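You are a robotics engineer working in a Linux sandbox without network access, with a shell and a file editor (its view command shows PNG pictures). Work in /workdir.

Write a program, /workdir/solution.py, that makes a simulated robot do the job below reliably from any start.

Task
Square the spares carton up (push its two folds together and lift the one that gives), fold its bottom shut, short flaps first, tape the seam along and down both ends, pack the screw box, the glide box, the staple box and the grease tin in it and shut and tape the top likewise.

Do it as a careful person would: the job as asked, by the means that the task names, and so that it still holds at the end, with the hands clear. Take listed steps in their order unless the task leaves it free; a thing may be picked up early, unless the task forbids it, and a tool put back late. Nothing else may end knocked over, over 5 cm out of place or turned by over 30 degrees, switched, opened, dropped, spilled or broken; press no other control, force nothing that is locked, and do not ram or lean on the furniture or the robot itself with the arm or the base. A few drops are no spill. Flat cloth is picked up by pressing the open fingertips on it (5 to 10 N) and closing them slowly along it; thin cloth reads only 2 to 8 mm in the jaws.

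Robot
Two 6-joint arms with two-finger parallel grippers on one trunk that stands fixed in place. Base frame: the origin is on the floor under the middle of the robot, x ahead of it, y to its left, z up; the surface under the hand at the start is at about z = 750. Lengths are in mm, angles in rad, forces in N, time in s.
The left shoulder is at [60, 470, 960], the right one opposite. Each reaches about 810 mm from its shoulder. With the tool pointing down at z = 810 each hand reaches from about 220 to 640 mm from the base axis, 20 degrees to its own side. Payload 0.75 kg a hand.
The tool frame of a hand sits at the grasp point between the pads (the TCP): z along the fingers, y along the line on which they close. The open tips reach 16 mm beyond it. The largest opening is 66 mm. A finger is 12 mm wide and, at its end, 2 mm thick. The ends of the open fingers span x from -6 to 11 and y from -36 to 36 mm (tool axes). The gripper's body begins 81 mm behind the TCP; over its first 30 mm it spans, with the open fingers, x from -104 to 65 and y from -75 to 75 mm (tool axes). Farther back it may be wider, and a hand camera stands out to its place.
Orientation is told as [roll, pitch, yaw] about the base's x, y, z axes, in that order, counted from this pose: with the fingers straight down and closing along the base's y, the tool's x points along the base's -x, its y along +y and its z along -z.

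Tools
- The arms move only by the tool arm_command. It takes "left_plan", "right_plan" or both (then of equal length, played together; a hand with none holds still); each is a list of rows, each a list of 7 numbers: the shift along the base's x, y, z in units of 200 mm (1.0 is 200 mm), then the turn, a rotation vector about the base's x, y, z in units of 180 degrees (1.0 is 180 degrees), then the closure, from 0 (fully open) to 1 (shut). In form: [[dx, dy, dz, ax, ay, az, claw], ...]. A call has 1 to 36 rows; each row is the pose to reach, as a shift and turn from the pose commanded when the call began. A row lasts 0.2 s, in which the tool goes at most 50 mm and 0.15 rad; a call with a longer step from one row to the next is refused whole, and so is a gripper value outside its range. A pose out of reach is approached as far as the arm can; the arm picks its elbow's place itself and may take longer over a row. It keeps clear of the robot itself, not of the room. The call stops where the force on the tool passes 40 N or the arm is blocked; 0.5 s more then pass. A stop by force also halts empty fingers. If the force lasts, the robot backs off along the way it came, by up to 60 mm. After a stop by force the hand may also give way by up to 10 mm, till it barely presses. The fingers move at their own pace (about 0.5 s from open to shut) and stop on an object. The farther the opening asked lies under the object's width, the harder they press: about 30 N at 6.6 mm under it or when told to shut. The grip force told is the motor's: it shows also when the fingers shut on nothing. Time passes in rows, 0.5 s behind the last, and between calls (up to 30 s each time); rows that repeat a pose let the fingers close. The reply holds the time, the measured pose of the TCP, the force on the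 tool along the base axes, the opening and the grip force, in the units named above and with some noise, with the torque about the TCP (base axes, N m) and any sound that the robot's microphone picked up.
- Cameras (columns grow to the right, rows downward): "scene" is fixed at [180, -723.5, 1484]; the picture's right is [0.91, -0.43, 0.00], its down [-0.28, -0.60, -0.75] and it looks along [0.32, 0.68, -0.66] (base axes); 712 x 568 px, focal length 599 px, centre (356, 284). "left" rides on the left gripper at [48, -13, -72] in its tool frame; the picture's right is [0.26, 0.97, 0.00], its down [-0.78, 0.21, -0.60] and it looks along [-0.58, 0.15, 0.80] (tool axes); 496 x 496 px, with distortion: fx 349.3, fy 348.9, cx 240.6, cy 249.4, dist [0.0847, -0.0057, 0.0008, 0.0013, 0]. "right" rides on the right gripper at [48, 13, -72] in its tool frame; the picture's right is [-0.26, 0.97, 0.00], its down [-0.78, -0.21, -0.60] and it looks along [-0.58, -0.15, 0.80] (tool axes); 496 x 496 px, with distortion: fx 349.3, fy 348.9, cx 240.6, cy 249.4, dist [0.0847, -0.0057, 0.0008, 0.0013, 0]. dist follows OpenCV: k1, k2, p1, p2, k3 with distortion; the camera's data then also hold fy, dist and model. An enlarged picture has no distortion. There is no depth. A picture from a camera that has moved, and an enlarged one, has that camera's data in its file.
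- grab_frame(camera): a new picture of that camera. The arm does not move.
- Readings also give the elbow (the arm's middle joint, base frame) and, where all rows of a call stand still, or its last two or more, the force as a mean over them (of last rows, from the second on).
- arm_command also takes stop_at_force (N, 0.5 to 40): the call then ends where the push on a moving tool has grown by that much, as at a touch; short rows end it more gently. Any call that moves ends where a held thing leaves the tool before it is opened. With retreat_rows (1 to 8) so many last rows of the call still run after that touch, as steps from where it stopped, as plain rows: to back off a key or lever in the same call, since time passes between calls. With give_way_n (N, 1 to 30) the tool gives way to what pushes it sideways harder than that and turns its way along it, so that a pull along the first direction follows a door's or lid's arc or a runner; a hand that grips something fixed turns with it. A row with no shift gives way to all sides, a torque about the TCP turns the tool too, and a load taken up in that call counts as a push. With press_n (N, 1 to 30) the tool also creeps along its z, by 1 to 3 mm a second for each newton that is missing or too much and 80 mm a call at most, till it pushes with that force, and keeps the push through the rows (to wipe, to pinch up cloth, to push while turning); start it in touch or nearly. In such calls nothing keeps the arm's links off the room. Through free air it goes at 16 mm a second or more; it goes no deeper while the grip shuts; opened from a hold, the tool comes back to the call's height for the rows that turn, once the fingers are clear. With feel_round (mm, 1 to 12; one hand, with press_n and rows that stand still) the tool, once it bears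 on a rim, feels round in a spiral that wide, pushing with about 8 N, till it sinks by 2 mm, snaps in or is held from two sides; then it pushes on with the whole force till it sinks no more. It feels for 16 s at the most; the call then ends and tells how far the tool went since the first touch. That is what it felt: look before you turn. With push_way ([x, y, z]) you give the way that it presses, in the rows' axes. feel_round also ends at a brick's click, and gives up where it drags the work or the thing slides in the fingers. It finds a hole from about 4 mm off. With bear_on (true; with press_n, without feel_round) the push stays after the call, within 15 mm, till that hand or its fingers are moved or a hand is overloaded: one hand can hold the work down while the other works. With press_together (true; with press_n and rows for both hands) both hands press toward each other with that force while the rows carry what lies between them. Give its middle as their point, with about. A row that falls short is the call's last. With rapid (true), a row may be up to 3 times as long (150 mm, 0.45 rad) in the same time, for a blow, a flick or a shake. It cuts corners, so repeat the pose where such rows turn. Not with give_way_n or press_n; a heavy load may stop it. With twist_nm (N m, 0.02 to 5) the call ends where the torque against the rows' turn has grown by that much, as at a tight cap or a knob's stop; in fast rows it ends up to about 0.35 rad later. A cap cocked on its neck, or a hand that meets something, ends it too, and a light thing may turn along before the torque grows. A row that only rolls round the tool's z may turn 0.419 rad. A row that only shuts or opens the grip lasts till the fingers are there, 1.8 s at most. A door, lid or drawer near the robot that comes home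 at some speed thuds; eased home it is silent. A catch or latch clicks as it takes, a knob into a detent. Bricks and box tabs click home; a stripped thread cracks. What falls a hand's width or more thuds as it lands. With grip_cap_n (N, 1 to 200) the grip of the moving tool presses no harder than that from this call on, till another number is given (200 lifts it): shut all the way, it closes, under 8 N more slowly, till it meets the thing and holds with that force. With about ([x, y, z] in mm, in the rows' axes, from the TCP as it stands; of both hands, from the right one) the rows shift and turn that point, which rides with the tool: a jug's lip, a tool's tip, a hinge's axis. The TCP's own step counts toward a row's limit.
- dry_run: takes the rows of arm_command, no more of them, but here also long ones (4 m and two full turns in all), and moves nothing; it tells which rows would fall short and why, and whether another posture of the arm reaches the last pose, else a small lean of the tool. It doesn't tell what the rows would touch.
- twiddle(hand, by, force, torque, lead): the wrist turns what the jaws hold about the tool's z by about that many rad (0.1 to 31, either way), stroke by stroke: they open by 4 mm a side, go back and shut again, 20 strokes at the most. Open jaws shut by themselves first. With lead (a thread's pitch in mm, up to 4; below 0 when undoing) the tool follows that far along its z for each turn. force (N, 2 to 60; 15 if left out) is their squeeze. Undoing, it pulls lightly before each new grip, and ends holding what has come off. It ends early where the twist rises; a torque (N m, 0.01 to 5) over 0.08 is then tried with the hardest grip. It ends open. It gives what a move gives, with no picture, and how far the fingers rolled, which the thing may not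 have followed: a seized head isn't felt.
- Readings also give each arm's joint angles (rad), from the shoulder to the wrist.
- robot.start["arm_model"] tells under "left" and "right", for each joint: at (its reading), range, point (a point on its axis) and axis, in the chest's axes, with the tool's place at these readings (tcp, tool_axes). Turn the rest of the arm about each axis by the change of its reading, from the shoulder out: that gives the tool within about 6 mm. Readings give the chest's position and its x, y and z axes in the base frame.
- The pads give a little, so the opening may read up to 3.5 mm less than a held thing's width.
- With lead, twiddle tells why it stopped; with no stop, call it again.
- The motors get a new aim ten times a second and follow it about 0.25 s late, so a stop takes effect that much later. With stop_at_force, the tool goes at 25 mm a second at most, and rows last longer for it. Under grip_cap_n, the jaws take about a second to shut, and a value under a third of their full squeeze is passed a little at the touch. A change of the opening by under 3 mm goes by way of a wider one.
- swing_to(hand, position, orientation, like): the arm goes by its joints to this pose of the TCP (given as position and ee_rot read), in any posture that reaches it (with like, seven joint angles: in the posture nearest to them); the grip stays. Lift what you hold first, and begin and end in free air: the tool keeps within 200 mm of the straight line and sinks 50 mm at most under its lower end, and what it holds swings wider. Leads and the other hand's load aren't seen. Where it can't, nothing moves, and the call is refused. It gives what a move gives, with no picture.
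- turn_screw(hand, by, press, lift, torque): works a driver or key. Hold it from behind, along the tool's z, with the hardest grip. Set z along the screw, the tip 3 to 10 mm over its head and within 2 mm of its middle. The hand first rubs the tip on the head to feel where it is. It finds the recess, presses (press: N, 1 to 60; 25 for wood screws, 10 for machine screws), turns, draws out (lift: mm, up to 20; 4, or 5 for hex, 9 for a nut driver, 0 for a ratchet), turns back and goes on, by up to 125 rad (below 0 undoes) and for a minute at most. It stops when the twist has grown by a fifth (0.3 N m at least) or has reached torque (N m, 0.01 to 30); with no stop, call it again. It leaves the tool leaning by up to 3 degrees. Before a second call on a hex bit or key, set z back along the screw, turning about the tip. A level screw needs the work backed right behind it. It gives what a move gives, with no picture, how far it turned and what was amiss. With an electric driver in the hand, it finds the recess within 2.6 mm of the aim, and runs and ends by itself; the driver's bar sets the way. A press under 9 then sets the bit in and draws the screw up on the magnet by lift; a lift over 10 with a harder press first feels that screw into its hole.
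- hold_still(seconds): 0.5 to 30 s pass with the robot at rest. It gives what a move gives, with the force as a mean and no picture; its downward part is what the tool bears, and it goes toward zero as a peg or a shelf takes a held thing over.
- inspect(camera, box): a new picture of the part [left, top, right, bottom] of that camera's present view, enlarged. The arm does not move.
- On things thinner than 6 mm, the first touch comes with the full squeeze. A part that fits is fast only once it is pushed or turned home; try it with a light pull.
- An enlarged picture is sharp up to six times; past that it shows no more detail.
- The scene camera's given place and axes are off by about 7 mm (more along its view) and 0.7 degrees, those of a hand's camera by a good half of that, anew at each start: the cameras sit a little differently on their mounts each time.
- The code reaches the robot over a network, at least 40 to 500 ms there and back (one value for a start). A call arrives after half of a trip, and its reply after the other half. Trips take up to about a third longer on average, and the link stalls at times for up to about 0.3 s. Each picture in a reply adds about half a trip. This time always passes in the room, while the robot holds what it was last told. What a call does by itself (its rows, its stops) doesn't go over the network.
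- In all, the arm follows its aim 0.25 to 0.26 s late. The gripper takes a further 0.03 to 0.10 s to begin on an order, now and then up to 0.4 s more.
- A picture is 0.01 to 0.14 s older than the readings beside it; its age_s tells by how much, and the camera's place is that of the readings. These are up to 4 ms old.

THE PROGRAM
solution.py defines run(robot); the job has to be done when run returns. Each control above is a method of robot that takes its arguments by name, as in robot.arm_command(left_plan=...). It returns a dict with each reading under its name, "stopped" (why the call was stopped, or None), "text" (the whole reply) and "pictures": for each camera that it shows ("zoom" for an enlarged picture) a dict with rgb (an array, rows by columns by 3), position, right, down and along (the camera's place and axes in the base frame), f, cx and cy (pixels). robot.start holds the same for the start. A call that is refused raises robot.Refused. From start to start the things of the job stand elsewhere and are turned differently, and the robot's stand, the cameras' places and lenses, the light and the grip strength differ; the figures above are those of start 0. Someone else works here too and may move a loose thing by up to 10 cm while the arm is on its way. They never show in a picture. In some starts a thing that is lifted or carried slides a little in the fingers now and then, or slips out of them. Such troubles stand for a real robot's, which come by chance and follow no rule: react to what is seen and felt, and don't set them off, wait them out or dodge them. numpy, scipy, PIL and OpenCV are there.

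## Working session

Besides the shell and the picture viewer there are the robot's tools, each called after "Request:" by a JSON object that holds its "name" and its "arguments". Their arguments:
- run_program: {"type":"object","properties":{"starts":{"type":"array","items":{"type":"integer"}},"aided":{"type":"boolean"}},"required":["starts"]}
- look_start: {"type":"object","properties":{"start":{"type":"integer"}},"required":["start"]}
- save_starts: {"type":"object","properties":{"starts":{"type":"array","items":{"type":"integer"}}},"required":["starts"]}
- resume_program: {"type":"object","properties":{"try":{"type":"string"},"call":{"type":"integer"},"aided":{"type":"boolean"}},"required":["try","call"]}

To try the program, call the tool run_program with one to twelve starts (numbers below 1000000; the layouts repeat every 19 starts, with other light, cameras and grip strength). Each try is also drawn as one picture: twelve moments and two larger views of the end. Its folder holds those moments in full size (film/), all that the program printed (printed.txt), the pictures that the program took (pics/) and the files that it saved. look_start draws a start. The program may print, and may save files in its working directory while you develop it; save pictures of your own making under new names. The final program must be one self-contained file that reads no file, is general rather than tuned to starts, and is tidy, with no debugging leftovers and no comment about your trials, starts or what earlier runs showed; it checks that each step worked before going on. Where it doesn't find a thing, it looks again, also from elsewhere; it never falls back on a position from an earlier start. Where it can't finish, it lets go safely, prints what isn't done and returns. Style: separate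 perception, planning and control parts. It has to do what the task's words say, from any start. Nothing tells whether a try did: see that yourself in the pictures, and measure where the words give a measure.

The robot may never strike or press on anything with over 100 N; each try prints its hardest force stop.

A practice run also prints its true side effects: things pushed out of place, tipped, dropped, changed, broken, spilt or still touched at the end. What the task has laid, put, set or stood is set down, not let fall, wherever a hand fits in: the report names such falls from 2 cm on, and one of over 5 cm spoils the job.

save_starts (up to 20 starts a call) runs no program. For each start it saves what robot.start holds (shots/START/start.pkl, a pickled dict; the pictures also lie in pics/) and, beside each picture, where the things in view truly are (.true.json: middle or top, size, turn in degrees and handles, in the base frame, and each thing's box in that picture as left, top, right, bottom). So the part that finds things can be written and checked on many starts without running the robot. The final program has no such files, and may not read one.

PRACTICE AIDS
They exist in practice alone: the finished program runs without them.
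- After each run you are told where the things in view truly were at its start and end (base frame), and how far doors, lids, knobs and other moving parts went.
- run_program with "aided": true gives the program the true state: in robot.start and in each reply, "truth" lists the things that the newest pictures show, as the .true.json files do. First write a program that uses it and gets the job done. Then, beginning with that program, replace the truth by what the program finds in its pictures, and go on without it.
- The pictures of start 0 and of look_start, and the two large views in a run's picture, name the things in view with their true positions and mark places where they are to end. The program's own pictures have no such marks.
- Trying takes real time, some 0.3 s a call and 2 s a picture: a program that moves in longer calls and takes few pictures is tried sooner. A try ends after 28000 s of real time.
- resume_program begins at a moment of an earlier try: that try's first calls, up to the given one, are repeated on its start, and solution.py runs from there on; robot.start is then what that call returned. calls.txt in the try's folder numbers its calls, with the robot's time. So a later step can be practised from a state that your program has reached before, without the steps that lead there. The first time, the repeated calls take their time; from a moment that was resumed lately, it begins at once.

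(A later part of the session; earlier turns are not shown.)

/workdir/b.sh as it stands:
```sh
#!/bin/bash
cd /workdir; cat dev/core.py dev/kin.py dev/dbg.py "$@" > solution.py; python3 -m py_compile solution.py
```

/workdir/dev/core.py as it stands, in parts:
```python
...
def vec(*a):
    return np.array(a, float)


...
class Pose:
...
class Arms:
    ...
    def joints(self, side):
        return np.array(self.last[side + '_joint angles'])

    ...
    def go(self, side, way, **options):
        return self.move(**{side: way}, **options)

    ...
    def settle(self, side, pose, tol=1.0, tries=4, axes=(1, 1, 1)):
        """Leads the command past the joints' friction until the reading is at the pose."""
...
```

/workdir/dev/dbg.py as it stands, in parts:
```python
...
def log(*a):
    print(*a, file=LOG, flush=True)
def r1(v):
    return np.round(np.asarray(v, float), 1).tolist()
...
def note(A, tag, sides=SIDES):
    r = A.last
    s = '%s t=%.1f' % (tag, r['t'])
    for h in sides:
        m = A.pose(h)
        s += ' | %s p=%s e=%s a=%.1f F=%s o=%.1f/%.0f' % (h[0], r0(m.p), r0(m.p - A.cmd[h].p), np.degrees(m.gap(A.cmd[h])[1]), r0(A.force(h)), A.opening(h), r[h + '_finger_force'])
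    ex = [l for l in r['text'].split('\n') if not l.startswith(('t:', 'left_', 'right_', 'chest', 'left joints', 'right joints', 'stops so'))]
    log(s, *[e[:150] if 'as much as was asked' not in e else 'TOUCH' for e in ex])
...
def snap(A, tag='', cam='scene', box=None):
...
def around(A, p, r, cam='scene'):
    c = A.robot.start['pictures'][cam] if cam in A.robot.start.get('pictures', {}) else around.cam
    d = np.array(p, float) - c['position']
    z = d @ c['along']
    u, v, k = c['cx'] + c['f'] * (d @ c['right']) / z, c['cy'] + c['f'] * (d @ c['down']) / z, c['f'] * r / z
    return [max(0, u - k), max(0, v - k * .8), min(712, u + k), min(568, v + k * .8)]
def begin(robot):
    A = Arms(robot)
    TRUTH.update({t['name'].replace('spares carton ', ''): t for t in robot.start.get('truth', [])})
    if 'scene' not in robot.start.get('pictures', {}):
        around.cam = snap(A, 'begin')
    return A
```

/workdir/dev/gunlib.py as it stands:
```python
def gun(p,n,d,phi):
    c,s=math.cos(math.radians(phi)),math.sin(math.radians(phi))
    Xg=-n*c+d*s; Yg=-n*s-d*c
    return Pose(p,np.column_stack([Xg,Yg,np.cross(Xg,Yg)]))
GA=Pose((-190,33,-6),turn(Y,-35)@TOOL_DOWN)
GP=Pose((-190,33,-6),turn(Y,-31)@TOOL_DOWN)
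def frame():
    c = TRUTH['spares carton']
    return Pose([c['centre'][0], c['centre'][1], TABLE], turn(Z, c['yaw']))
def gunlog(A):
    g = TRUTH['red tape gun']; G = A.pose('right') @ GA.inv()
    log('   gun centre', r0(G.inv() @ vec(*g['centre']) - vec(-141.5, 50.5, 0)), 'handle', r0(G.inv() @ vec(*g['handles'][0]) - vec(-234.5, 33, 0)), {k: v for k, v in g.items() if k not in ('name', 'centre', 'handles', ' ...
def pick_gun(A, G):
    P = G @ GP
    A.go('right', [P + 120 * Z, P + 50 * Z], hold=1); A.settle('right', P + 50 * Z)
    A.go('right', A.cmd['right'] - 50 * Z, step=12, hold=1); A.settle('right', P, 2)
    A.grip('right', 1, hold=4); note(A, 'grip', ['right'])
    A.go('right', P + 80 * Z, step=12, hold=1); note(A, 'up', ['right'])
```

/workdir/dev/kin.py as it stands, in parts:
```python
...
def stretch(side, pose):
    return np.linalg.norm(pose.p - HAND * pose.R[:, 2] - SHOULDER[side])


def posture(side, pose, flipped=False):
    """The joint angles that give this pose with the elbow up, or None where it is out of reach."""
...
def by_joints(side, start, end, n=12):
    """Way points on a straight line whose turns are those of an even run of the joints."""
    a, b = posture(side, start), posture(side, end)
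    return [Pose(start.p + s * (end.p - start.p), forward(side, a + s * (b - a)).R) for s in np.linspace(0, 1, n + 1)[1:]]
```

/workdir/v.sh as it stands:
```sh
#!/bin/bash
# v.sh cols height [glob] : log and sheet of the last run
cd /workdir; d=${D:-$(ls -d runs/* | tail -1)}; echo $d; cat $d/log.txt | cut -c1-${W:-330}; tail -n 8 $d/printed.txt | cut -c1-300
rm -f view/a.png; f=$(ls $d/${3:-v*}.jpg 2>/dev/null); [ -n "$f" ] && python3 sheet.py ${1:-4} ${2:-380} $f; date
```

```bash
cd /workdir && cat dev/e4.py dev/e5.py && cat off.py && cat shots/17/pics/*scene.true.json | head -c 5000
```

```text
def frame():
    c = TRUTH['spares carton']
    return Pose([c['centre'][0], c['centre'][1], TABLE], turn(Z, c['yaw']))
def run(robot):
    A = begin(robot)
    C = frame()
    u, v = C.R[:, 0], C.R[:, 1]
    box = around(A, C @ vec(75, 0, 60), 270)
    eL, eR = vec(3, -2, 16), vec(3, -33, 16)
    def L(a, z, t=30):
        Q = turn(v, -t) @ aim(-Z, -u); return Pose(C @ vec(a, 0, z) - Q @ eL, Q)
    def R(a, z, t=18):
        Q = turn(v, t) @ aim(-Z, -u); return Pose(C @ vec(a, 0, z) - Q @ eR, Q)
    tip = lambda: np.array([C.inv() @ (A.pose('left') @ eL), C.inv() @ (A.pose('right') @ eR)])
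    A.move([L(-124, 150), L(-124, 30)], [R(274, 150), R(274, 30)], hold=1, claw={'left': 1})
    A.move(L(-124, -12), R(274, -12), step=8, hold=2)
    zl, zr = tip()[:, 2]; log('floor', r1(tip())); zl -= 2; z0 = vec(0, 0, 1) * [[zl], [zr]]
    hl, hr = 4, 9.3
    A.move(L(-124, 14), R(274, 20), step=10)
    for a, b in ((-114, 264), (-109, 259)):
        for k in range(3):
            l, r = tip(); dl, dr = C.R @ (vec(a, 0, zl + hl) - l), C.R @ (vec(b, 0, zr + hr) - r)
            if max(abs(dl[2]), abs(dr[2])) < .7 and max(abs(dl[1]), abs(dr[1])) < 2: break
            A.move(A.cmd['left'] + dl, A.cmd['right'] + dr, step=5, hold=1)
    log(r1(tip() - z0))
    for k in range(2):
        A.move(A.cmd['left'] + 19 * u - 9 * v, A.cmd['right'] - 22 * u - 3 * v, step=4, hold=1); note(A, 'push'); log(r1(tip() - z0))
    for k in range(3):
        A.go('right', A.cmd['right'] + 12 * Z, step=4, hold=2); snap(A, 'lift', box=box); log(r1(tip() - z0))
    note(A, 'lift')
    if TRUTH['left wall']['now'] < 6: return
    def arc(d, push, tl=30):
        t = math.radians(d); return L(-110 + push, zl + 3, tl), R(112 + 150 * math.cos(t) - push, zr + 4 + 150 * math.sin(t) + 3)
    prev = 15
    for top in (30, 60, 90, 110):
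        w = [arc(d, 8, max(30, min(55, d - 45))) for d in np.linspace(prev, top, 5)]
        A.move([a for a, b in w], [b for a, b in w], step=10, hold=1); note(A, 'top%d' % top); snap(A, 'top%d' % top, box=box)
        prev = max(15, top - 45)
        w = [arc(d, 8, max(30, min(55, top - 45))) for d in np.linspace(top, prev, 5)]
        A.move([a for a, b in w], [b for a, b in w], step=10, hold=5); snap(A, 'back%d' % top, box=box)
    A.move(A.cmd['left'] - 30 * u + 60 * Z, A.cmd['right'] + 40 * u, hold=5); snap(A, 'off', box=box)
    A.last = robot.hold_still(seconds=10); snap(A, 'later', box=box)
def run(robot):
    A = begin(robot)
    C = frame(); u, v = C.R[:, 0], C.R[:, 1]
    G = Pose((550.5, -580.5, 779))
    pick_gun(A, G); snap(A, 'up', box=around(A, G.p - vec(140, -50, -50), 220)); gunlog(A)
    A.go('right', Pose((370, -480, 1060), A.cmd['right'].R))
    W = lambda x, z, ph: gun(vec(x, -240, z), Z, -X, ph) @ GA
    A.go('right', by_joints('right', A.cmd['right'], W(460, 880, 0))); note(A, 'work', ['right']); log(r1(A.joints('right')))
    box = around(A, vec(379, -260, 860), 230)
    snap(A, 'work', box=box); gunlog(A)
    L = lambda a, b, z, t=35: tips_at(C @ vec(a, b, z), turn(v, -t) @ aim(-Z, -v))
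    A.move([L(-20, 0, 150), L(-20, 0, 40)], W(460, 795, 0), hold=1)
    A.move(L(-20, 0, -5), step=8, hold=2)
    box = around(A, vec(379, -240, 800), 140)
    for x, z in ((460, 775), (460, 760), (420, 760), (360, 760), (360, 810), (330, 830)):
        A.go('right', W(x, z, 0), step=8, hold=2); note(A, 'x%d z%d' % (x, z), ['right']); snap(A, 'g', box=box); gunlog(A)
import numpy as np
exec(open('/workdir/dev/core.py').read()); exec(open('/workdir/dev/kin.py').read())
np.set_printoptions(precision=2,suppress=True,linewidth=200)
import json
def loadpic(path):
    c=json.load(open(path+'.json')); c={k:(np.array(v) if isinstance(v,list) else v) for k,v in c.items()}
    c['rgb']=cv2.imread(path+'.png')[:,:,::-1]; return c
def proj(c,P):
    P=np.asarray(P,float)-c['position']; d=P@c['along']; x,y=(P@c['right'])/d,(P@c['down'])/d
    if c.get('dist') is not None:
        k1,k2,p1,p2,k3=c['dist']; r=x*x+y*y; g=1+k1*r+k2*r*r
        x,y=x*g+2*p1*x*y+p2*(r+2*x*x),y*g+p1*(r+2*y*y)+2*p2*x*y
    return c['cx']+c['f']*x,c['cy']+c.get('fy',c['f'])*y
def plan(c,z,x,y,s,grid=20,g=.7):
    # x to the right, y up
    a,b=np.meshgrid(np.arange(x[0],x[1],s),np.arange(y[1],y[0],-s))
    u,v=proj(c,np.dstack([a,b,a*0+z])); im=cv2.remap(c['rgb'],u.astype('f4'),v.astype('f4'),2)
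    im=(255*(im/255.)**g).astype('u1'); o=im.copy()
    for k in range(int(x[0]//grid+1)*grid,int(x[1]),grid):
        j=int((k-x[0])/s); cv2.line(o,(j,0),(j,9999),(0,255,255)); cv2.putText(im,str(k),(j+2,12),0,.4,(0,255,0))
    for k in range(int(y[0]//grid+1)*grid,int(y[1]),grid):
        j=int((y[1]-k)/s); cv2.line(o,(0,j),(9999,j),(0,255,255)); cv2.putText(im,str(k),(2,j-2),0,.4,(0,255,0))
    return cv2.addWeighted(im,.75,o,.25,0)
{"time_s": 0.0, "things": [{"name": "spares carton", "centre": [379.0, -100.0, 752.0], "size": [220.0, 96.0, 4.0], "yaw": -90.0, "tilt": 0, "foot_top_z": [750.0, 754.0], "box": [280, 359, 416, 417]}, {"name": "screw box", "centre": [328.0, 226.0, 771.0], "size": [50.0, 75.0, 35.0], "yaw": -90.0, "tilt": 0, "foot_top_z": [754.0, 789.0], "box": [137, 460, 220, 548]}, {"name": "spares carton inside", "top": [337.0, -100.0, 828.0], "size": [208.0, 138.0], "yaw": -90.0}, {"name": "glide box", "centre": [432.0, 134.0, 781.0], "size": [52.0, 70.0, 55.0], "yaw": -90.0, "tilt": 0, "foot_top_z": [754.0, 809.0], "box": [159, 365, 233, 447]}, {"name": "staple box", "centre": [330.0, 134.0, 768.0], "size": [45.0, 80.0, 28.0], "yaw": -90.0, "tilt": 0, "foot_top_z": [754.0, 782.0], "box": [211, 423, 286, 498]}, {"name": "grease tin", "centre": [432.0, 226.0, 774.0], "size": [52.0, 52.0, 40.0], "yaw": -90.0, "tilt": 0, "foot_top_z": [754.0, 794.0], "box": [102, 420, 153, 477]}, {"name": "picking tray", "centre": [380.0, 180.0, 757.0], "size": [200.0, 220.0, 14.0], "yaw": -90.0, "tilt": 0, "foot_top_z": [750.0, 764.0], "box": [66, 378, 315, 568]}, {"name": "spares carton left bottom flap", "centre": [297.0, -65.0, 758.0], "handles": [[267.0, -89.0, 759.0]], "moves": "turns", "axis": [0.0, -1.0, 0.03], "pivot": [335.0, -65.0, 758.0], "now": 0.0, "shut_open":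 [90.0, 0.0], "box": [329, 358, 451, 444]}, {"name": "spares carton front bottom flap", "centre": [293.0, -100.0, 752.0], "handles": [[263.0, -64.0, 752.0]], "moves": "turns", "axis": [0.0, 1.0, 0.0], "pivot": [331.0, -100.0, 752.0], "now": 0.0, "shut_open": [90.0, 0.0], "box": [332, 360, 487, 449]}, {"name": "spares carton left wall", "centre": [379.0, -65.0, 758.0], "moves": "turns", "axis": [-1.0, 0.0, 0.0], "pivot": [379.0, -140.0, 759.0], "now": 2.0, "shut_open": [90.0, 0.0], "box": [282, 329, 410, 413]}, {"name": "spares carton back bottom flap", "centre": [293.0, -250.0, 761.0], "handles": [[263.0, -286.0, 761.0]], "moves": "turns", "axis": [0.0, -1.0, 0.0], "pivot": [331.0, -250.0, 761.0], "now": 0.0, "shut_open": [90.0, 0.0], "box": [414, 297, 551, 385]}, {"name": "spares carton back wall", "centre": [379.0, -250.0, 761.0], "moves": "turns", "axis": [-1.0, 0.0, 0.0], "pivot": [379.0, -360.0, 759.0], "now": 178.0, "shut_open": [90.0, 0.0], "box": [362, 272, 510, 360]}, {"name": "spares carton left top flap", "centre": [462.0, -65.0, 758.0], "handles": [[492.0, -65.0, 758.0]], "moves": "turns", "axis": [0.0, 1.0, -0.03], "pivot": [424.0, -65.0, 758.0], "now": 0.0, "shut_open": [90.0, 0.0], "box": [249, 307, 363, 377]}, {"name": "spares carton right bottom flap", "centre": [297.0, -285.0, 754.0], "handles": [[267.0, -261.0, 754.0]], "moves": "turns", "axis": [0.0, 1.0, -0.03], "pivot": [335.0, -285.0, 754.0], "now": -0.0, "shut_open": [90.0, 0.0], "box": [486, 338, 524, 365]}, {"name": "spares carton front top flap", "centre": [466.0, -100.0, 752.0], "handles": [[496.0, -100.0, 752.0]], "moves": "turns", "axis": [0.0, -1.0, 0.0], "pivot": [428.0, -100.0, 752.0], "now": 0.0, "shut_open": [90.0, 0.0], "box": [248, 308, 362, 378]}, {"name": "screw", "centre": [586.0,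 24.0, 821.0], "size": [11.0, 11.0, 26.0], "yaw": -90.0, "tilt": 0, "foot_top_z": [808.0, 834.0], "box": [194, 283, 202, 288]}]}
```

View /workdir/start0/pics/000_scene.png

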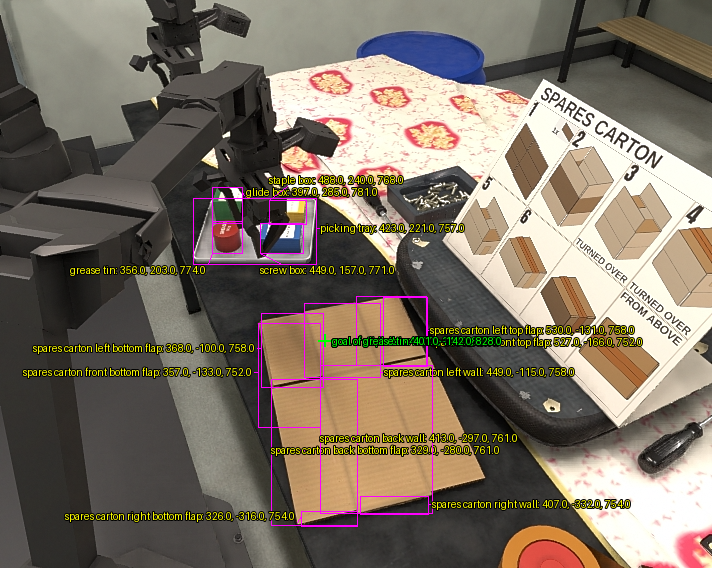

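```bash
cd /workdir && ls runs/021_start17 runs/021_start17/pics runs/019_start16 view; cat runs/021_start17/log.txt | cut -c1-250; cat runs/019_start16/log.txt | cut -c1-250; cat sheet.py
```

```text
runs/019_start16:
calls.txt
film
film.png
log.txt
pics
printed.txt
solution.py
v01_lift.jpg
v02_lift.jpg
v03_lift.jpg
v04_top30.jpg
v05_back30.jpg
v06_top60.jpg
v07_back60.jpg
v08_top90.jpg
v09_back90.jpg
v10_top110.jpg
v11_back110.jpg
v12_off.jpg
v13_later.jpg

runs/021_start17:
calls.txt
film
film.png
log.txt
pics
printed.txt
solution.py
v01_up.jpg
v02_work.jpg
v03_g.jpg
v04_g.jpg
v05_g.jpg
v06_g.jpg
v07_g.jpg
v08_g.jpg

runs/021_start17/pics:
000_left.json
000_left.png
000_right.json
000_right.png
000_scene.json
000_scene.png
011_zoom.json
011_zoom.png
016_zoom.json
016_zoom.png
021_zoom.json
021_zoom.png
023_zoom.json
023_zoom.png
026_zoom.json
026_zoom.png
028_zoom.json
028_zoom.png
031_zoom.json
031_zoom.png
033_zoom.json
033_zoom.png

view:
a.png
s0.png
s12.png
s16.png
s4.png
s8.png
grip t=13.8 | r p=360,-547,773 e=-2,1,6 a=1.4 F=-1,1,6 o=22.4/28
up t=16.5 | r p=351,-544,850 e=-10,4,-3 a=2.5 F=3,2,-10 o=21.7/28
  snap 1 up bbf=0 btf=0 bw=178 lbf=0 lw=2 rbf=-0 tk=720 | ton 379,-100,752 y-90 t0 | gun 408,-536,852 y-1 t9
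   gun centre 8,-11,2 handle 7,-6,5 {'yaw': -1.0, 'tilt': 9} M [-0.2, 0.2, -0.2]
work t=24.9 | r p=492,-238,1062 e=-1,-4,-8 a=2.3 F=-13,-2,-7 o=21.7/28
[0.2, 0.3, 0.0, 1.5, 0.9, 1.3, 1.6]
  snap 2 work bbf=0 btf=0 bw=178 ftf=0 ltf=0 rbf=-0 | ton 379,-100,752 y-90 t0 | gun 511,-247,1007 y93 t93
   gun centre 7,3,1 handle 6,2,8 {'yaw': 93.0, 'tilt': 93} M [-0.2, -0.1, -0.1]
x460 z775 t=34.3 | r p=488,-229,981 e=-5,5,16 a=2.5 F=-2,-2,14 o=21.7/28
  snap 3 g bbf=0 btf=0 bw=178 fbf=0 ftf=0 lbf=0 ltf=0 lw=2 | ton 382,-104,752 y-90 t0 | gun 506,-238,925 y110 t94
   gun centre 7,2,3 handle 7,2,8 {'yaw': 110.0, 'tilt': 94} M [-0.0, 0.7, 0.2]
x460 z760 t=36.4 | r p=488,-224,980 e=-5,10,30 a=3.2 F=-7,-3,25 o=21.7/28
  snap 4 g bbf=0 btf=0 bw=178 fbf=0 ftf=0 lbf=0 ltf=0 lw=2 | ton 382,-104,752 y-90 t0 | gun 504,-234,924 y120 t94
   gun centre 6,1,5 handle 6,2,7 {'yaw': 120.0, 'tilt': 94} M [-0.0, 1.0, 0.3]
x420 z760 t=39.1 | r p=458,-232,970 e=4,2,20 a=4.1 F=9,2,17 o=21.6/28
  snap 5 g bbf=0 btf=0 bw=178 fbf=0 ftf=0.1 lbf=0 ltf=0 lw=2 | ton 382,-104,752 y-90 t0 | gun 474,-242,913 y123 t93
   gun centre 8,1,4 handle 7,3,7 {'yaw': 123.0, 'tilt': 93} M [0.0, 0.8, 0.2]
x360 z760 t=42.5 | r p=396,-234,958 e=3,0,8 a=5.0 F=9,1,7 o=22.7/28
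  snap 6 g bbf=0.5 btf=0 bw=178 fbf=0.1 ftf=0.1 lbf=0 ltf=0 lw=2 | ton 382,-104,752 y-91 t0 | gun 403,-248,901 y179 t88
   gun centre 8,-6,8 handle 6,9,5 {'yaw': 179.0, 'tilt': 88} M [0.2, 0.9, 0.2]
x360 z810 t=45.6 | r p=390,-237,988 e=-3,-3,-12 a=2.6 F=1,1,-12 o=22.8/28
  snap 7 g bbf=0.5 btf=0 bw=178 fbf=0.1 ftf=0.1 lbf=0 ltf=0 lw=2 | ton 382,-105,752 y-91 t0 | gun 400,-249,932 y177 t90
   gun centre 8,-5,4 handle 6,9,7 {'yaw': 177.0, 'tilt': 90} M [0.0, -0.1, -0.3]
x330 z830 t=48.3 | r p=365,-236,1015 e=2,-2,-5 a=2.0 F=11,3,-6 o=22.8/28
  snap 8 g bbf=0.5 btf=0 bw=178 fbf=0.1 ftf=0.1 lbf=0 ltf=0 lw=2 | ton 382,-105,752 y-91 t0 | gun 376,-248,958 y174 t90
   gun centre 8,-5,4 handle 5,9,7 {'yaw': 174.0, 'tilt': 90} M [0.1, -0.1, -0.2]
floor [[-123.8, -1.7, 9.0], [272.6, -1.0, 0.9]]
[[-110.2, 0.2, 2.6], [260.2, 0.2, 9.3]]
push t=19.0 | l p=429,62,771 e=14,24,-4 a=2.0 F=-10,18,8 o=0.0/0 | r p=426,-289,784 e=5,-25,0 a=2.0 F=-10,-14,8 o=65.7/0
[[-109.4, 5.1, 1.2], [258.8, 1.4, 8.5]]
push t=21.4 | l p=435,60,771 e=30,41,-4 a=3.3 F=-13,30,14 o=0.0/0 | r p=433,-290,784 e=14,-47,0 a=4.2 F=-14,-26,14 o=65.8/0
[[-107.8, 11.6, 1.0], [259.6, 6.8, 8.4]]
  snap 1 lift bbf=0 btf=0 bw=177.5 fbf=0 ftf=0 lbf=0 ltf=0 lw=2.5 rbf=-0 | ton 432,-58,752 y-90 t0
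[[-107.3, 12.4, 1.2], [259.9, 7.3, 9.9]]
  snap 2 lift bbf=0 btf=0 bw=174.1 fbf=0 ftf=0 lbf=0 ltf=0 lw=5.9 rbf=-0 | ton 432,-58,752 y-91 t0
[[-107.0, 12.9, 1.2], [259.2, 5.9, 18.9]]
  snap 3 lift bbf=0 btf=0 bw=169.1 fbf=0 ftf=0 lbf=0 ltf=0 lw=10.9 rbf=-0 | ton 432,-59,752 y-91 t0
[[-106.8, 13.3, 1.4], [257.5, 5.6, 31.8]]
lift t=28.6 | l p=437,59,772 e=31,40,-4 a=3.4 F=-8,25,12 o=0.0/0 | r p=431,-287,807 e=13,-45,-13 a=3.6 F=-1,-20,-6 o=65.8/0
top30 t=32.3 | l p=434,64,770 e=10,9,-3 a=1.1 F=9,-2,1 o=0.0/0 | r p=426,-280,848 e=2,-16,-11 a=1.6 F=-1,-5,-7 o=65.7/0
  snap 4 top30 bbf=0 btf=0 bw=173.9 fbf=0 ftf=0 lbf=0 ltf=0 lw=6.1 rbf=-0 | ton 428,-53,768 y-91 t8
  snap 5 back30 bbf=0 btf=0 bw=173.9 fbf=0 ftf=0 lbf=0 ltf=0 lw=6.1 rbf=-0 | ton 429,-54,761 y-90 t5
top60 t=40.4 | l p=432,66,769 e=8,11,-4 a=1.3 F=4,0,0 o=0.0/0 | r p=427,-219,905 e=3,-9,-8 a=0.9 F=-4,-5,-3 o=65.7/0
  snap 6 top60 bbf=0 btf=0 bw=123.8 fbf=0 ftf=0 lbf=0 ltf=0 lw=56.2 rbf=-0 | ton 428,-55,753 y-90 t0
  snap 7 back60 bbf=0 btf=0 bw=162.2 fbf=0.1 ftf=0 lbf=0 ltf=0 lw=17.8 rbf=-0 | ton 428,-56,752 y-90 t0
top90 t=51.7 | l p=427,62,770 e=3,5,0 a=0.9 F=0,1,2 o=0.0/0 | r p=427,-140,931 e=3,-5,-2 a=0.6 F=-9,-9,-1 o=65.7/0
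  snap 8 top90 bbf=0 btf=0 bw=88 fbf=0.1 lbf=0 ltf=0 lw=92 rbf=-0 rtf=-0 rw=92 | ton 426,-62,755 y-90 t1
  snap 9 back90 bbf=0 btf=0 bw=133.2 fbf=0.1 ftf=0.3 lbf=0 ltf=0 lw=46.8 rbf=-0 | ton 426,-61,753 y-89 t0
top110 t=63.5 | l p=435,61,782 e=11,2,14 a=2.7 F=-4,4,17 o=0.0/0 | r p=437,-100,919 e=13,-17,-5 a=1.5 F=-10,-15,-1 o=65.7/0
  snap 10 top110 bbf=0 btf=0 bw=60.7 fbf=0.1 lbf=0 ltf=0 lw=119.3 rbf=-0 rtf=-0 rw=119.3 | ton 434,-81,765 y-89 t6
  snap 11 back110 bbf=0 btf=0 bw=106.7 fbf=1 ftf=1.2 lbf=0 ltf=0 lw=73.3 rbf=-0 | ton 433,-79,752 y-89 t0
  snap 12 off bbf=0 btf=0 bw=119.3 fbf=1 ftf=1.2 lbf=0 ltf=0 lw=60.7 rbf=-0 | ton 433,-78,752 y-91 t0
  snap 13 later bbf=0 btf=0 bw=119.3 fbf=1 ftf=1.2 lbf=0 ltf=0 lw=60.7 rbf=-0 | ton 433,-78,752 y-91 t0
import sys
from PIL import Image, ImageDraw
def sheet(files,out,cols=3,h=500):
    ims=[Image.open(f).convert('RGB') for f in files]
    ims=[i.resize((int(i.width*h/i.height),h),Image.LANCZOS) for i in ims]
    rows=[ims[i:i+cols] for i in range(0,len(ims),cols)]
    W=max(sum(i.width for i in r) for r in rows)
    S=Image.new('RGB',(W,h*len(rows)))
    k=0
    for j,r in enumerate(rows):
        x=0
        for i in r:
            S.paste(i,(x,j*h)); ImageDraw.Draw(S).text((x+3,j*h+3),files[k].split('/')[-1],fill=(0,255,0)); x+=i.width;k+=1
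    S.save(out)
if __name__=='__main__':
    sheet(sys.argv[3:],'/workdir/view/a.png',int(sys.argv[1]),int(sys.argv[2]))
```

```bash
cd /workdir && python3 sheet.py 3 480 runs/021_start17/v0[1-8]*.jpg
```

```text
(no output)
```

View /workdir/view/a.png

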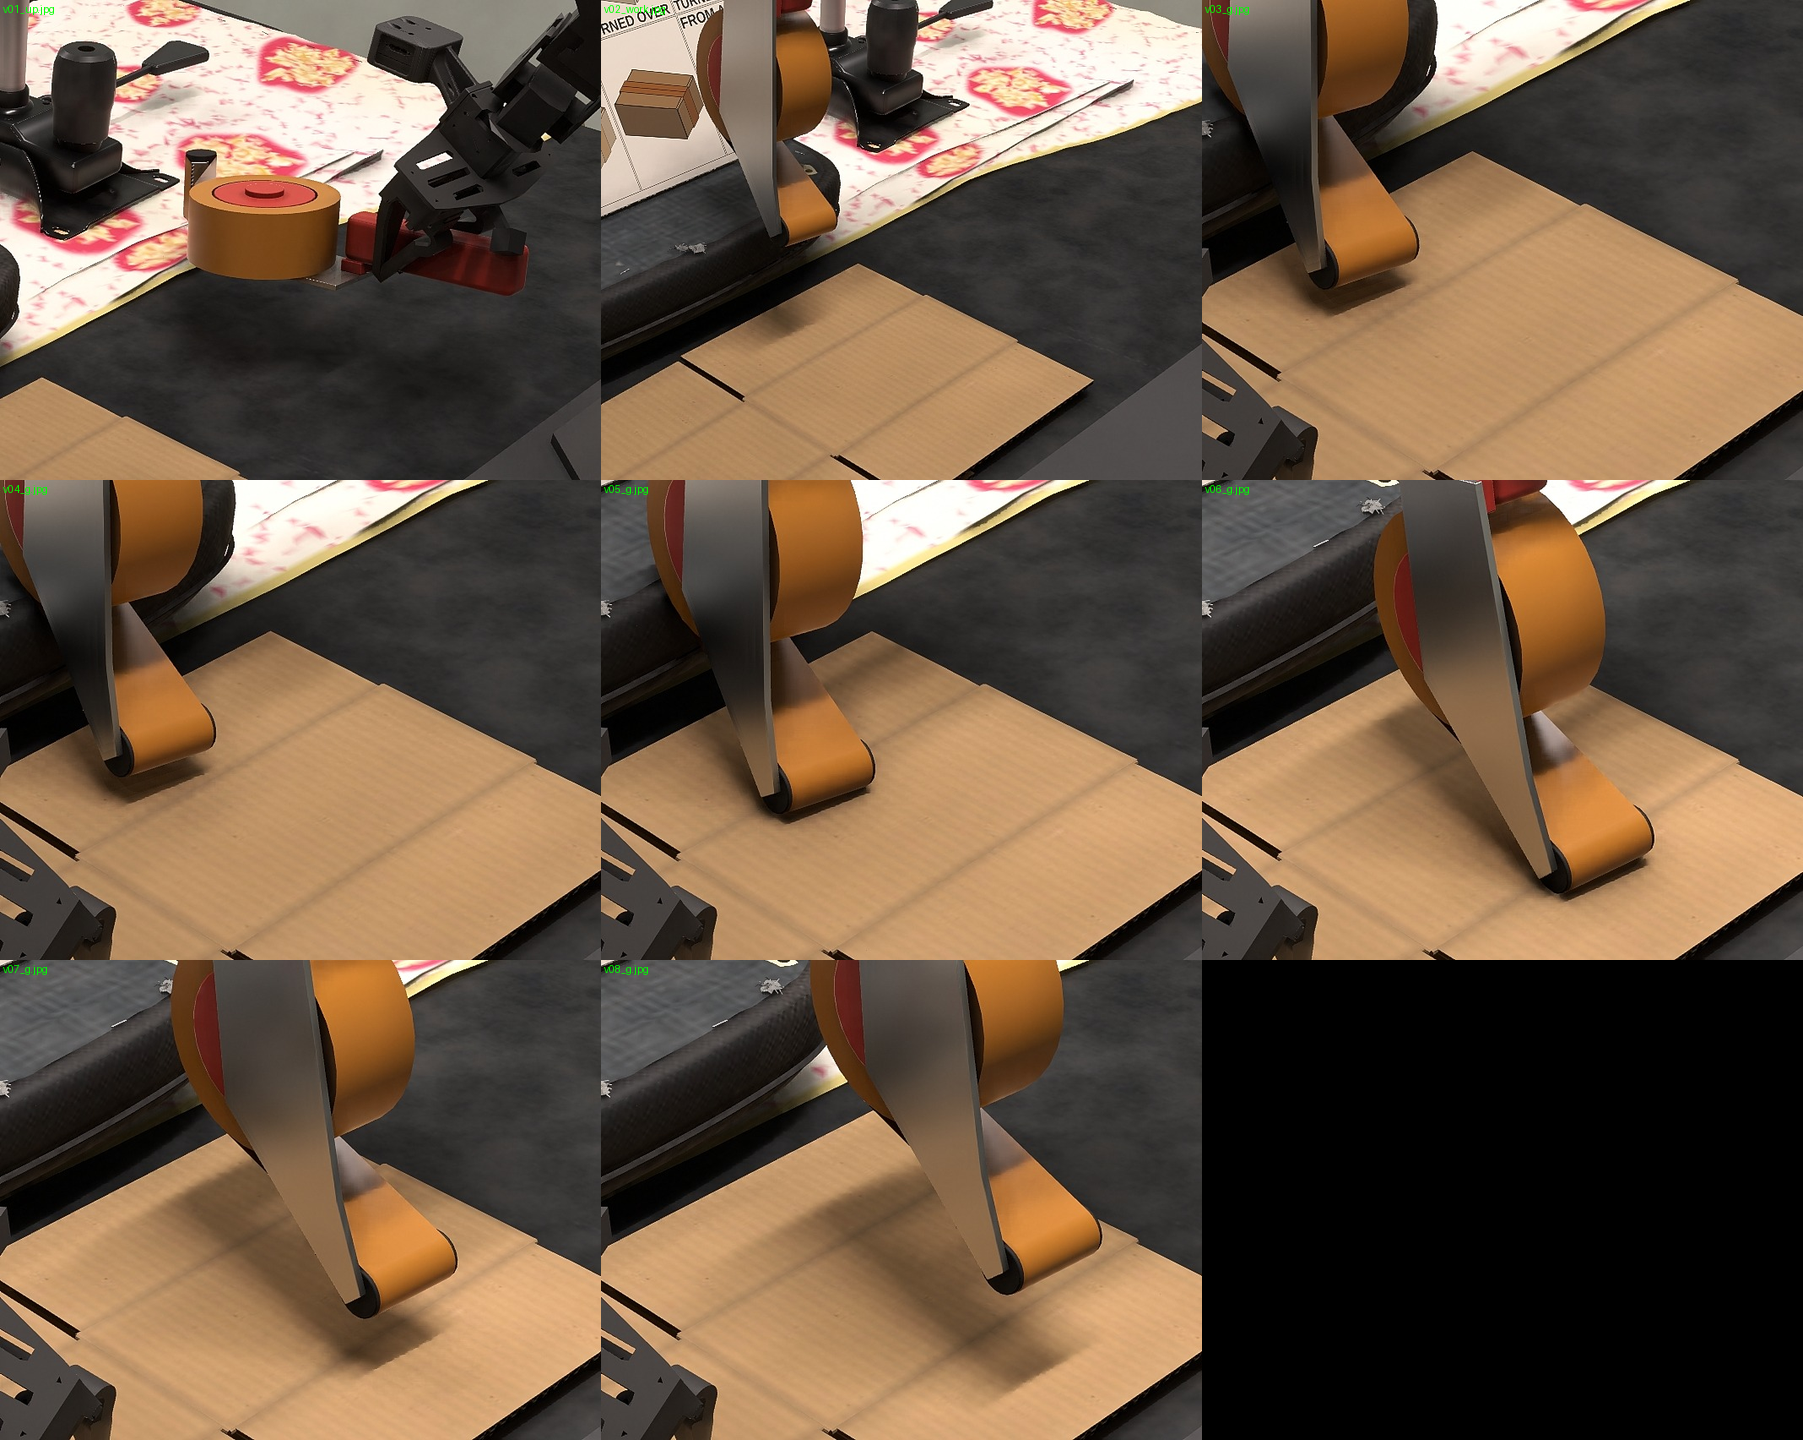

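```bash
cd /workdir && cat runs/021_start17/calls.txt | cut -c1-120 | head -20
cat > dev/e6.py <<'EOF'
def run(robot):
    A = begin(robot)
    A.claw['right'] = 1
    A.go('right', Pose((370, -480, 1060), A.cmd['right'].R))
    W = lambda y, z, ph, x=375: gun(vec(x, y, z), Z, Y, ph) @ Pose((-7, 0, 0)) @ GA
    A.go('right', by_joints('right', A.cmd['right'], W(-330, 860, 20))); note(A, 'work', ['right']); log(r1(A.joints('right')))
    box = around(A, vec(379, -280, 790), 130)
    snap(A, 'work', box=box); gunlog(A)
    for ph, y in ((20, -330), (36, -300), (-25, -330)):
        A.go('right', W(y, 800, ph), hold=1); A.settle('right', W(y, 800, ph))
        off = A.cmd['right'].p - W(y, 800, ph).p
        for yy, z in ((y, 755), (y + 50, 755), (y + 50, 815)):
            A.go('right', Pose(W(yy, z, ph).p + off, A.cmd['right'].R), step=8, hold=3); note(A, 'ph%d y%d z%d' % (ph, yy, z), ['right']); snap(A, 'g%d' % ph, box=box); gunlog(A)
EOF
./b.sh dev/gunlib.py dev/e6.py
```

```text
1 4.4 s arm_command
2 5.9 s arm_command
3 7.1 s arm_command
4 8.4 s arm_command
5 9.6 s arm_command
6 11.6 s arm_command
7 13.8 s arm_command
8 16.5 s arm_command
9 16.8 s inspect
10 19.3 s arm_command
11 24.9 s arm_command
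12 25.2 s inspect
13 30.1 s arm_command
14 32.5 s arm_command
15 34.3 s arm_command
16 34.6 s inspect
17 36.4 s arm_command
18 36.7 s inspect
19 39.1 s arm_command
20 39.5 s inspect
```

Request:
{"name": "resume_program", "arguments": {"try": "021_start17", "call": 8, "aided": true}}

```text
start 17: the program ran to its end; ended at 68 s after 34 calls; force stops 0; side effects: tape gun is still touched; picture: runs/022_start17/film.png
truly, at the start (base frame, mm): spares carton middle [379.0, -100.0, 752.0], turned -90.0 degrees; screw box middle [328.0, 226.0, 771.0], turned -90.0 degrees; spares carton inside top [337.0, -100.0, 828.0], turned -90.0 degrees; glide box middle [432.0, 134.0, 781.0], turned -90.0 degrees; staple box middle [330.0, 134.0, 768.0], turned -90.0 degrees; grease tin middle [432.0, 226.0, 774.0], turned -90.0 degrees; picking tray middle [380.0, 180.0, 757.0], turned -90.0 degrees; spares carton left bottom flap middle [297.0, -65.0, 758.0], turned to 0.0 degrees (shut 90.0, open 0.0); spares carton front bottom flap middle [293.0, -100.0, 752.0], turned to 0.0 degrees (shut 90.0, open 0.0); spares carton left wall middle [379.0, -65.0, 758.0], turned to 2.0 degrees (shut 90.0, open 0.0); spares carton back bottom flap middle [293.0, -250.0, 761.0], turned to 0.0 degrees (shut 90.0, open 0.0); spares carton back wall middle [379.0, -250.0, 761.0], turned to 178.0 degrees (shut 90.0, open 0.0); spares carton left top flap middle [462.0, -65.0, 758.0], turned to 0.0 degrees (shut 90.0, open 0.0); spares carton right bottom flap middle [297.0, -285.0, 754.0], turned to -0.0 degrees (shut 90.0, open 0.0); spares carton front top flap middle [466.0, -100.0, 752.0], turned to 0.0 degrees (shut 90.0, open 0.0); screw middle [586.0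, 24.0, 821.0], turned -90.0 degrees
truly, at the end (base frame, mm): spares carton middle [379.0, -100.0, 756.0], turned -90.0 degrees; screw box middle [328.0, 226.0, 771.0], turned -90.0 degrees; spares carton inside top [337.0, -103.0, 832.0], turned -90.0 degrees; glide box middle [432.0, 134.0, 781.0], turned -90.0 degrees; staple box middle [330.0, 134.0, 768.0], turned -90.0 degrees; grease tin middle [432.0, 226.0, 774.0], turned -90.0 degrees; red tape gun middle [374.0, -363.0, 867.0], turned 85.0 degrees; spares carton back wall middle [379.0, -250.0, 759.0], turned to 178.0 degrees (shut 90.0, open 0.0); spares carton right top flap middle [462.0, -285.0, 752.0], turned to 0.0 degrees (shut 90.0, open 0.0); spares carton right bottom flap middle [297.0, -285.0, 752.0], turned to 0.0 degrees (shut 90.0, open 0.0); spares carton back top flap middle [466.0, -250.0, 759.0], turned to 0.0 degrees (shut 90.0, open 0.0); spares carton back bottom flap middle [293.0, -250.0, 759.0], turned to 0.0 degrees (shut 90.0, open 0.0); picking tray middle [380.0, 180.0, 757.0], turned -90.0 degrees; spares carton front top flap middle [466.0, -100.0, 756.0], turned to -0.0 degrees (shut 90.0, open 0.0); spares carton front bottom flap middle [293.0, -100.0, 756.0], turned to -0.0 degrees (shut 90.0, open 0.0); spares carton left wall middle [379.0, -65.0, 763.0], turned to 2.0 degrees (shut 90.0, open 0.0)
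truly, parts that move: spares carton left bottom flap turns from 90 (shut) to 0 (open) degrees: 0 at the start, 0 to 0 on the way, 0 at the end; spares carton front bottom flap turns from 90 (shut) to 0 (open) degrees: 0 at the start, 0 to 0 on the way, -0 at the end; spares carton left wall turns from 90 (shut) to 0 (open) degrees: 2 at the start, 2 to 2 on the way, 2 at the end; spares carton back bottom flap turns from 90 (shut) to 0 (open) degrees: 0 at the start, 0 to 0 on the way, 0 at the end; spares carton back wall turns from 90 (shut) to 0 (open) degrees: 178 at the start, 178 to 178 on the way, 178 at the end; spares carton left top flap turns from 90 (shut) to 0 (open) degrees: 0 at the start, 0 to 0 on the way, 0 at the end; spares carton right bottom flap turns from 90 (shut) to 0 (open) degrees: -0 at the start, -0 to -0 on the way, 0 at the end; spares carton front top flap turns from 90 (shut) to 0 (open) degrees: 0 at the start, 0 to 0 on the way, -0 at the end
```

```bash
cd /workdir && W=200 ./v.sh 4 380
```

```text
runs/022_start17
  snap 1 begin bbf=0 btf=0 bw=178 lbf=0 lw=2 rbf=-0 tk=720 | ton 379,-100,752 y-90 t0 | gun 408,-536,852 y-1 t10
work t=29.0 | r p=390,-432,1034 e=10,-3,0 a=4.0 F=10,-1,-2 o=21.6/28
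[-0.0, -0.6, 0.0, 2.4, 0.6, 0.4, 2.8]
  snap 2 work bbf=0 btf=0 bw=178 lbf=0 lw=2 rbf=-0 | ton 379,-100,752 y-90 t0 | gun 382,-432,976 y87 t89
   gun centre 7,2,-1 handle 7,4,6 {'yaw': 87.0, 'tilt': 89} M [0.1, 0.1, 0.0]
ph20 y-330 z755 t=37.9 | r p=385,-429,940 e=13,-5,15 a=5.4 F=1,0,9 o=21.5/28
  snap 3 g20 bbf=0 btf=0 bw=178 fbf=0 ftf=0 lbf=0 lw=2 rbf=0 | ton 379,-100,756 y-90 t2 | gun 373,-426,876 y79 t90
   gun centre 11,7,7 handle 11,10,9 {'yaw': 79.0, 'tilt': 90} M [0.7, 0.2, -0.1]
ph20 y-280 z755 t=40.5 | r p=384,-398,940 e=0,0,0 a=0.0 F=-6,-5,5 o=21.5/28 right hand out of reach, approached as far as the arm can: row 6 (row 6: joint 4 at its end (1 is at the shoulder); short by
  snap 4 g20 bbf=0 btf=0 bw=178 fbf=-0 ftf=-0 lbf=0 lw=2 rbf=0 | ton 379,-100,756 y-90 t2 | gun 371,-393,875 y81 t89
   gun centre 12,6,8 handle 12,9,9 {'yaw': 81.0, 'tilt': 89} M [1.0, -0.3, 0.1]
ph20 y-280 z815 t=42.4 | r p=377,-393,945 e=0,0,0 a=0.0 F=2,-2,-7 o=21.5/28 right hand out of reach, approached as far as the arm can: row 3 (row 3: joint 4 at its end (1 is at the shoulder); short by
  snap 5 g20 bbf=0 btf=0 bw=178 fbf=-0 ftf=-0 lbf=0 lw=2 rbf=0 | ton 379,-100,756 y-90 t2 | gun 362,-389,879 y86 t88
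   gun centre 14,5,9 handle 13,9,9 {'yaw': 86.0, 'tilt': 88} M [0.6, -0.4, -0.1]
ph36 y-300 z755 t=52.1 | r p=387,-444,904 e=4,3,8 a=1.3 F=2,0,7 o=21.6/28
  snap 6 g36 bbf=0 btf=0 bw=178 ftf=-0 lbf=0 lw=2 rbf=0 tk=720 | ton 379,-100,756 y-90 t2 | gun 378,-426,846 y83 t88
   gun centre 7,7,4 handle 7,9,7 {'yaw': 83.0, 'tilt': 88} M [0.6, 0.1, -0.0]
ph36 y-250 z755 t=55.4 | r p=388,-395,904 e=4,1,7 a=2.2 F=6,-2,0 o=21.5/28
  snap 7 g36 bbf=0 btf=0 bw=178 fbf=-0 ftf=-0 ltf=0 lw=2 rbf=0 | ton 379,-100,756 y-90 t2 | gun 378,-377,845 y83 t88
   gun centre 8,8,5 handle 7,9,7 {'yaw': 83.0, 'tilt': 88} M [0.9, -0.2, 0.1]
ph36 y-250 z815 t=58.9 | r p=380,-394,947 e=-4,2,-10 a=4.0 F=1,-2,-12 o=21.5/28
  snap 8 g36 bbf=0 btf=0 bw=178 fbf=-0 ftf=-0 lbf=0 lw=2 rbf=0 | ton 379,-100,752 y-90 t0 | gun 368,-381,887 y87 t87
   gun centre 8,7,5 handle 8,9,7 {'yaw': 87.0, 'tilt': 87} M [0.0, -0.2, 0.0]
ph-25 y-330 z755 t=64.3 | r p=390,-374,932 e=10,2,23 a=6.4 F=1,1,8 o=21.6/28
  snap 9 g-25 bbf=0 btf=0 bw=178 fbf=-0 ftf=-0 ltf=0 lw=2 rbf=0 | ton 379,-100,756 y-90 t2 | gun 378,-366,868 y84 t89
   gun centre 11,7,7 handle 10,10,8 {'yaw': 84.0, 'tilt': 89} M [1.1, -0.5, -0.2]
ph-25 y-280 z755 t=65.9 | r p=390,-374,932 e=0,0,0 a=0.0 F=1,1,6 o=21.6/28 right hand out of reach, approached as far as the arm can: row 1 (row 1: joint 4 at its end (1 is at the shoulder); short by 
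  snap 10 g-25 bbf=0 btf=0 bw=178 fbf=-0 ftf=-0 ltf=0 lw=2 rbf=0 | ton 379,-100,756 y-90 t2 | gun 378,-366,868 y84 t89
   gun centre 11,6,7 handle 10,9,8 {'yaw': 84.0, 'tilt': 89} M [1.1, -0.5, -0.1]
ph-25 y-280 z815 t=67.6 | r p=388,-373,931 e=0,0,0 a=0.0 F=2,-2,-1 o=21.6/28 right hand out of reach, approached as far as the arm can: row 2 (row 2: joint 4 at its end (1 is at the shoulder); short b
  snap 11 g-25 bbf=0 btf=0 bw=178 fbf=-0 ftf=-0 ltf=0 lw=2 rbf=0 | ton 379,-100,756 y-90 t2 | gun 374,-363,867 y85 t88
   gun centre 12,6,8 handle 10,10,8 {'yaw': 85.0, 'tilt': 88} M [1.0, -0.6, -0.1]
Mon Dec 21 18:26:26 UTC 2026
```

View /workdir/view/a.png

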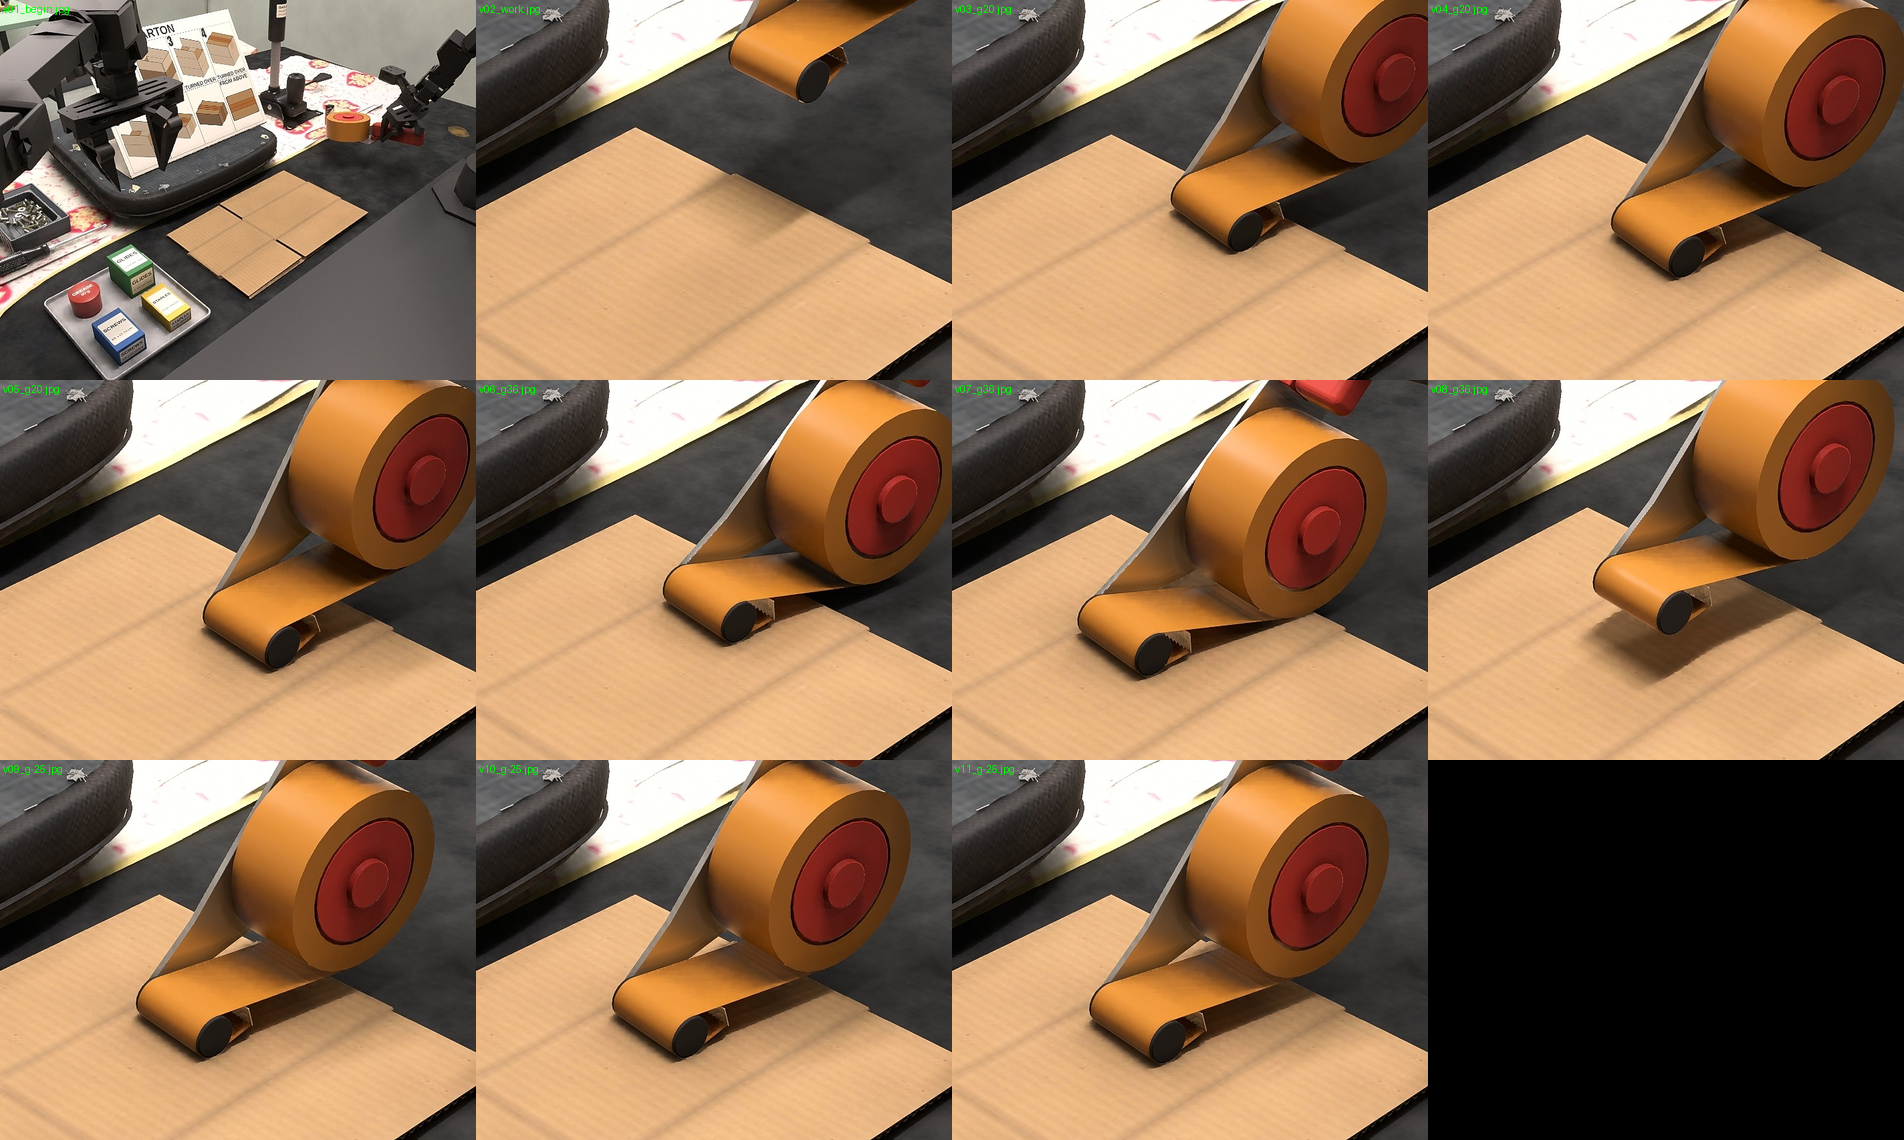

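```bash
cd /workdir && cat > dev/e6.py <<'EOF'
def run(robot):
    A = begin(robot)
    A.claw['right'] = 1
    A.go('right', Pose((370, -480, 1060), A.cmd['right'].R))
    W = lambda y, z, ph, x=395: gun(vec(x, y, z), Z, Y, ph) @ Pose((-7, 0, 0)) @ GA
    A.go('left', A.cmd['left'] + vec(0, 150, 0))
    A.go('right', by_joints('right', A.cmd['right'], W(-200, 860, -8))); note(A, 'work', ['right']); log(r1(A.joints('right')))
    box = around(A, vec(379, -160, 790), 130)
    for ph, y, zs in ((-8, -200, 735), (-45, -150, 750)):
        A.go('right', W(y, 800, ph), hold=1); A.settle('right', W(y, 800, ph))
        off = A.cmd['right'].p - W(y, 800, ph).p
        for yy, z in ((y, zs), (y + 60, zs), (y - 10, zs), (y - 10, 815)):
            A.go('right', Pose(W(yy, z, ph).p + off, A.cmd['right'].R), step=8, hold=3); note(A, 'ph%d y%d z%d' % (ph, yy, z), ['right']); snap(A, 'g%d' % ph, box=box); gunlog(A)
    # tail flat on the glide box is out of reach; use the seat's edge
    G = gun(vec(600, -150, 821 + 12), Z, X, 50)
    log(stretch('right', G @ GA), posture('right', G @ GA))
EOF
./b.sh dev/gunlib.py dev/e6.py
```

```text
(no output)
```

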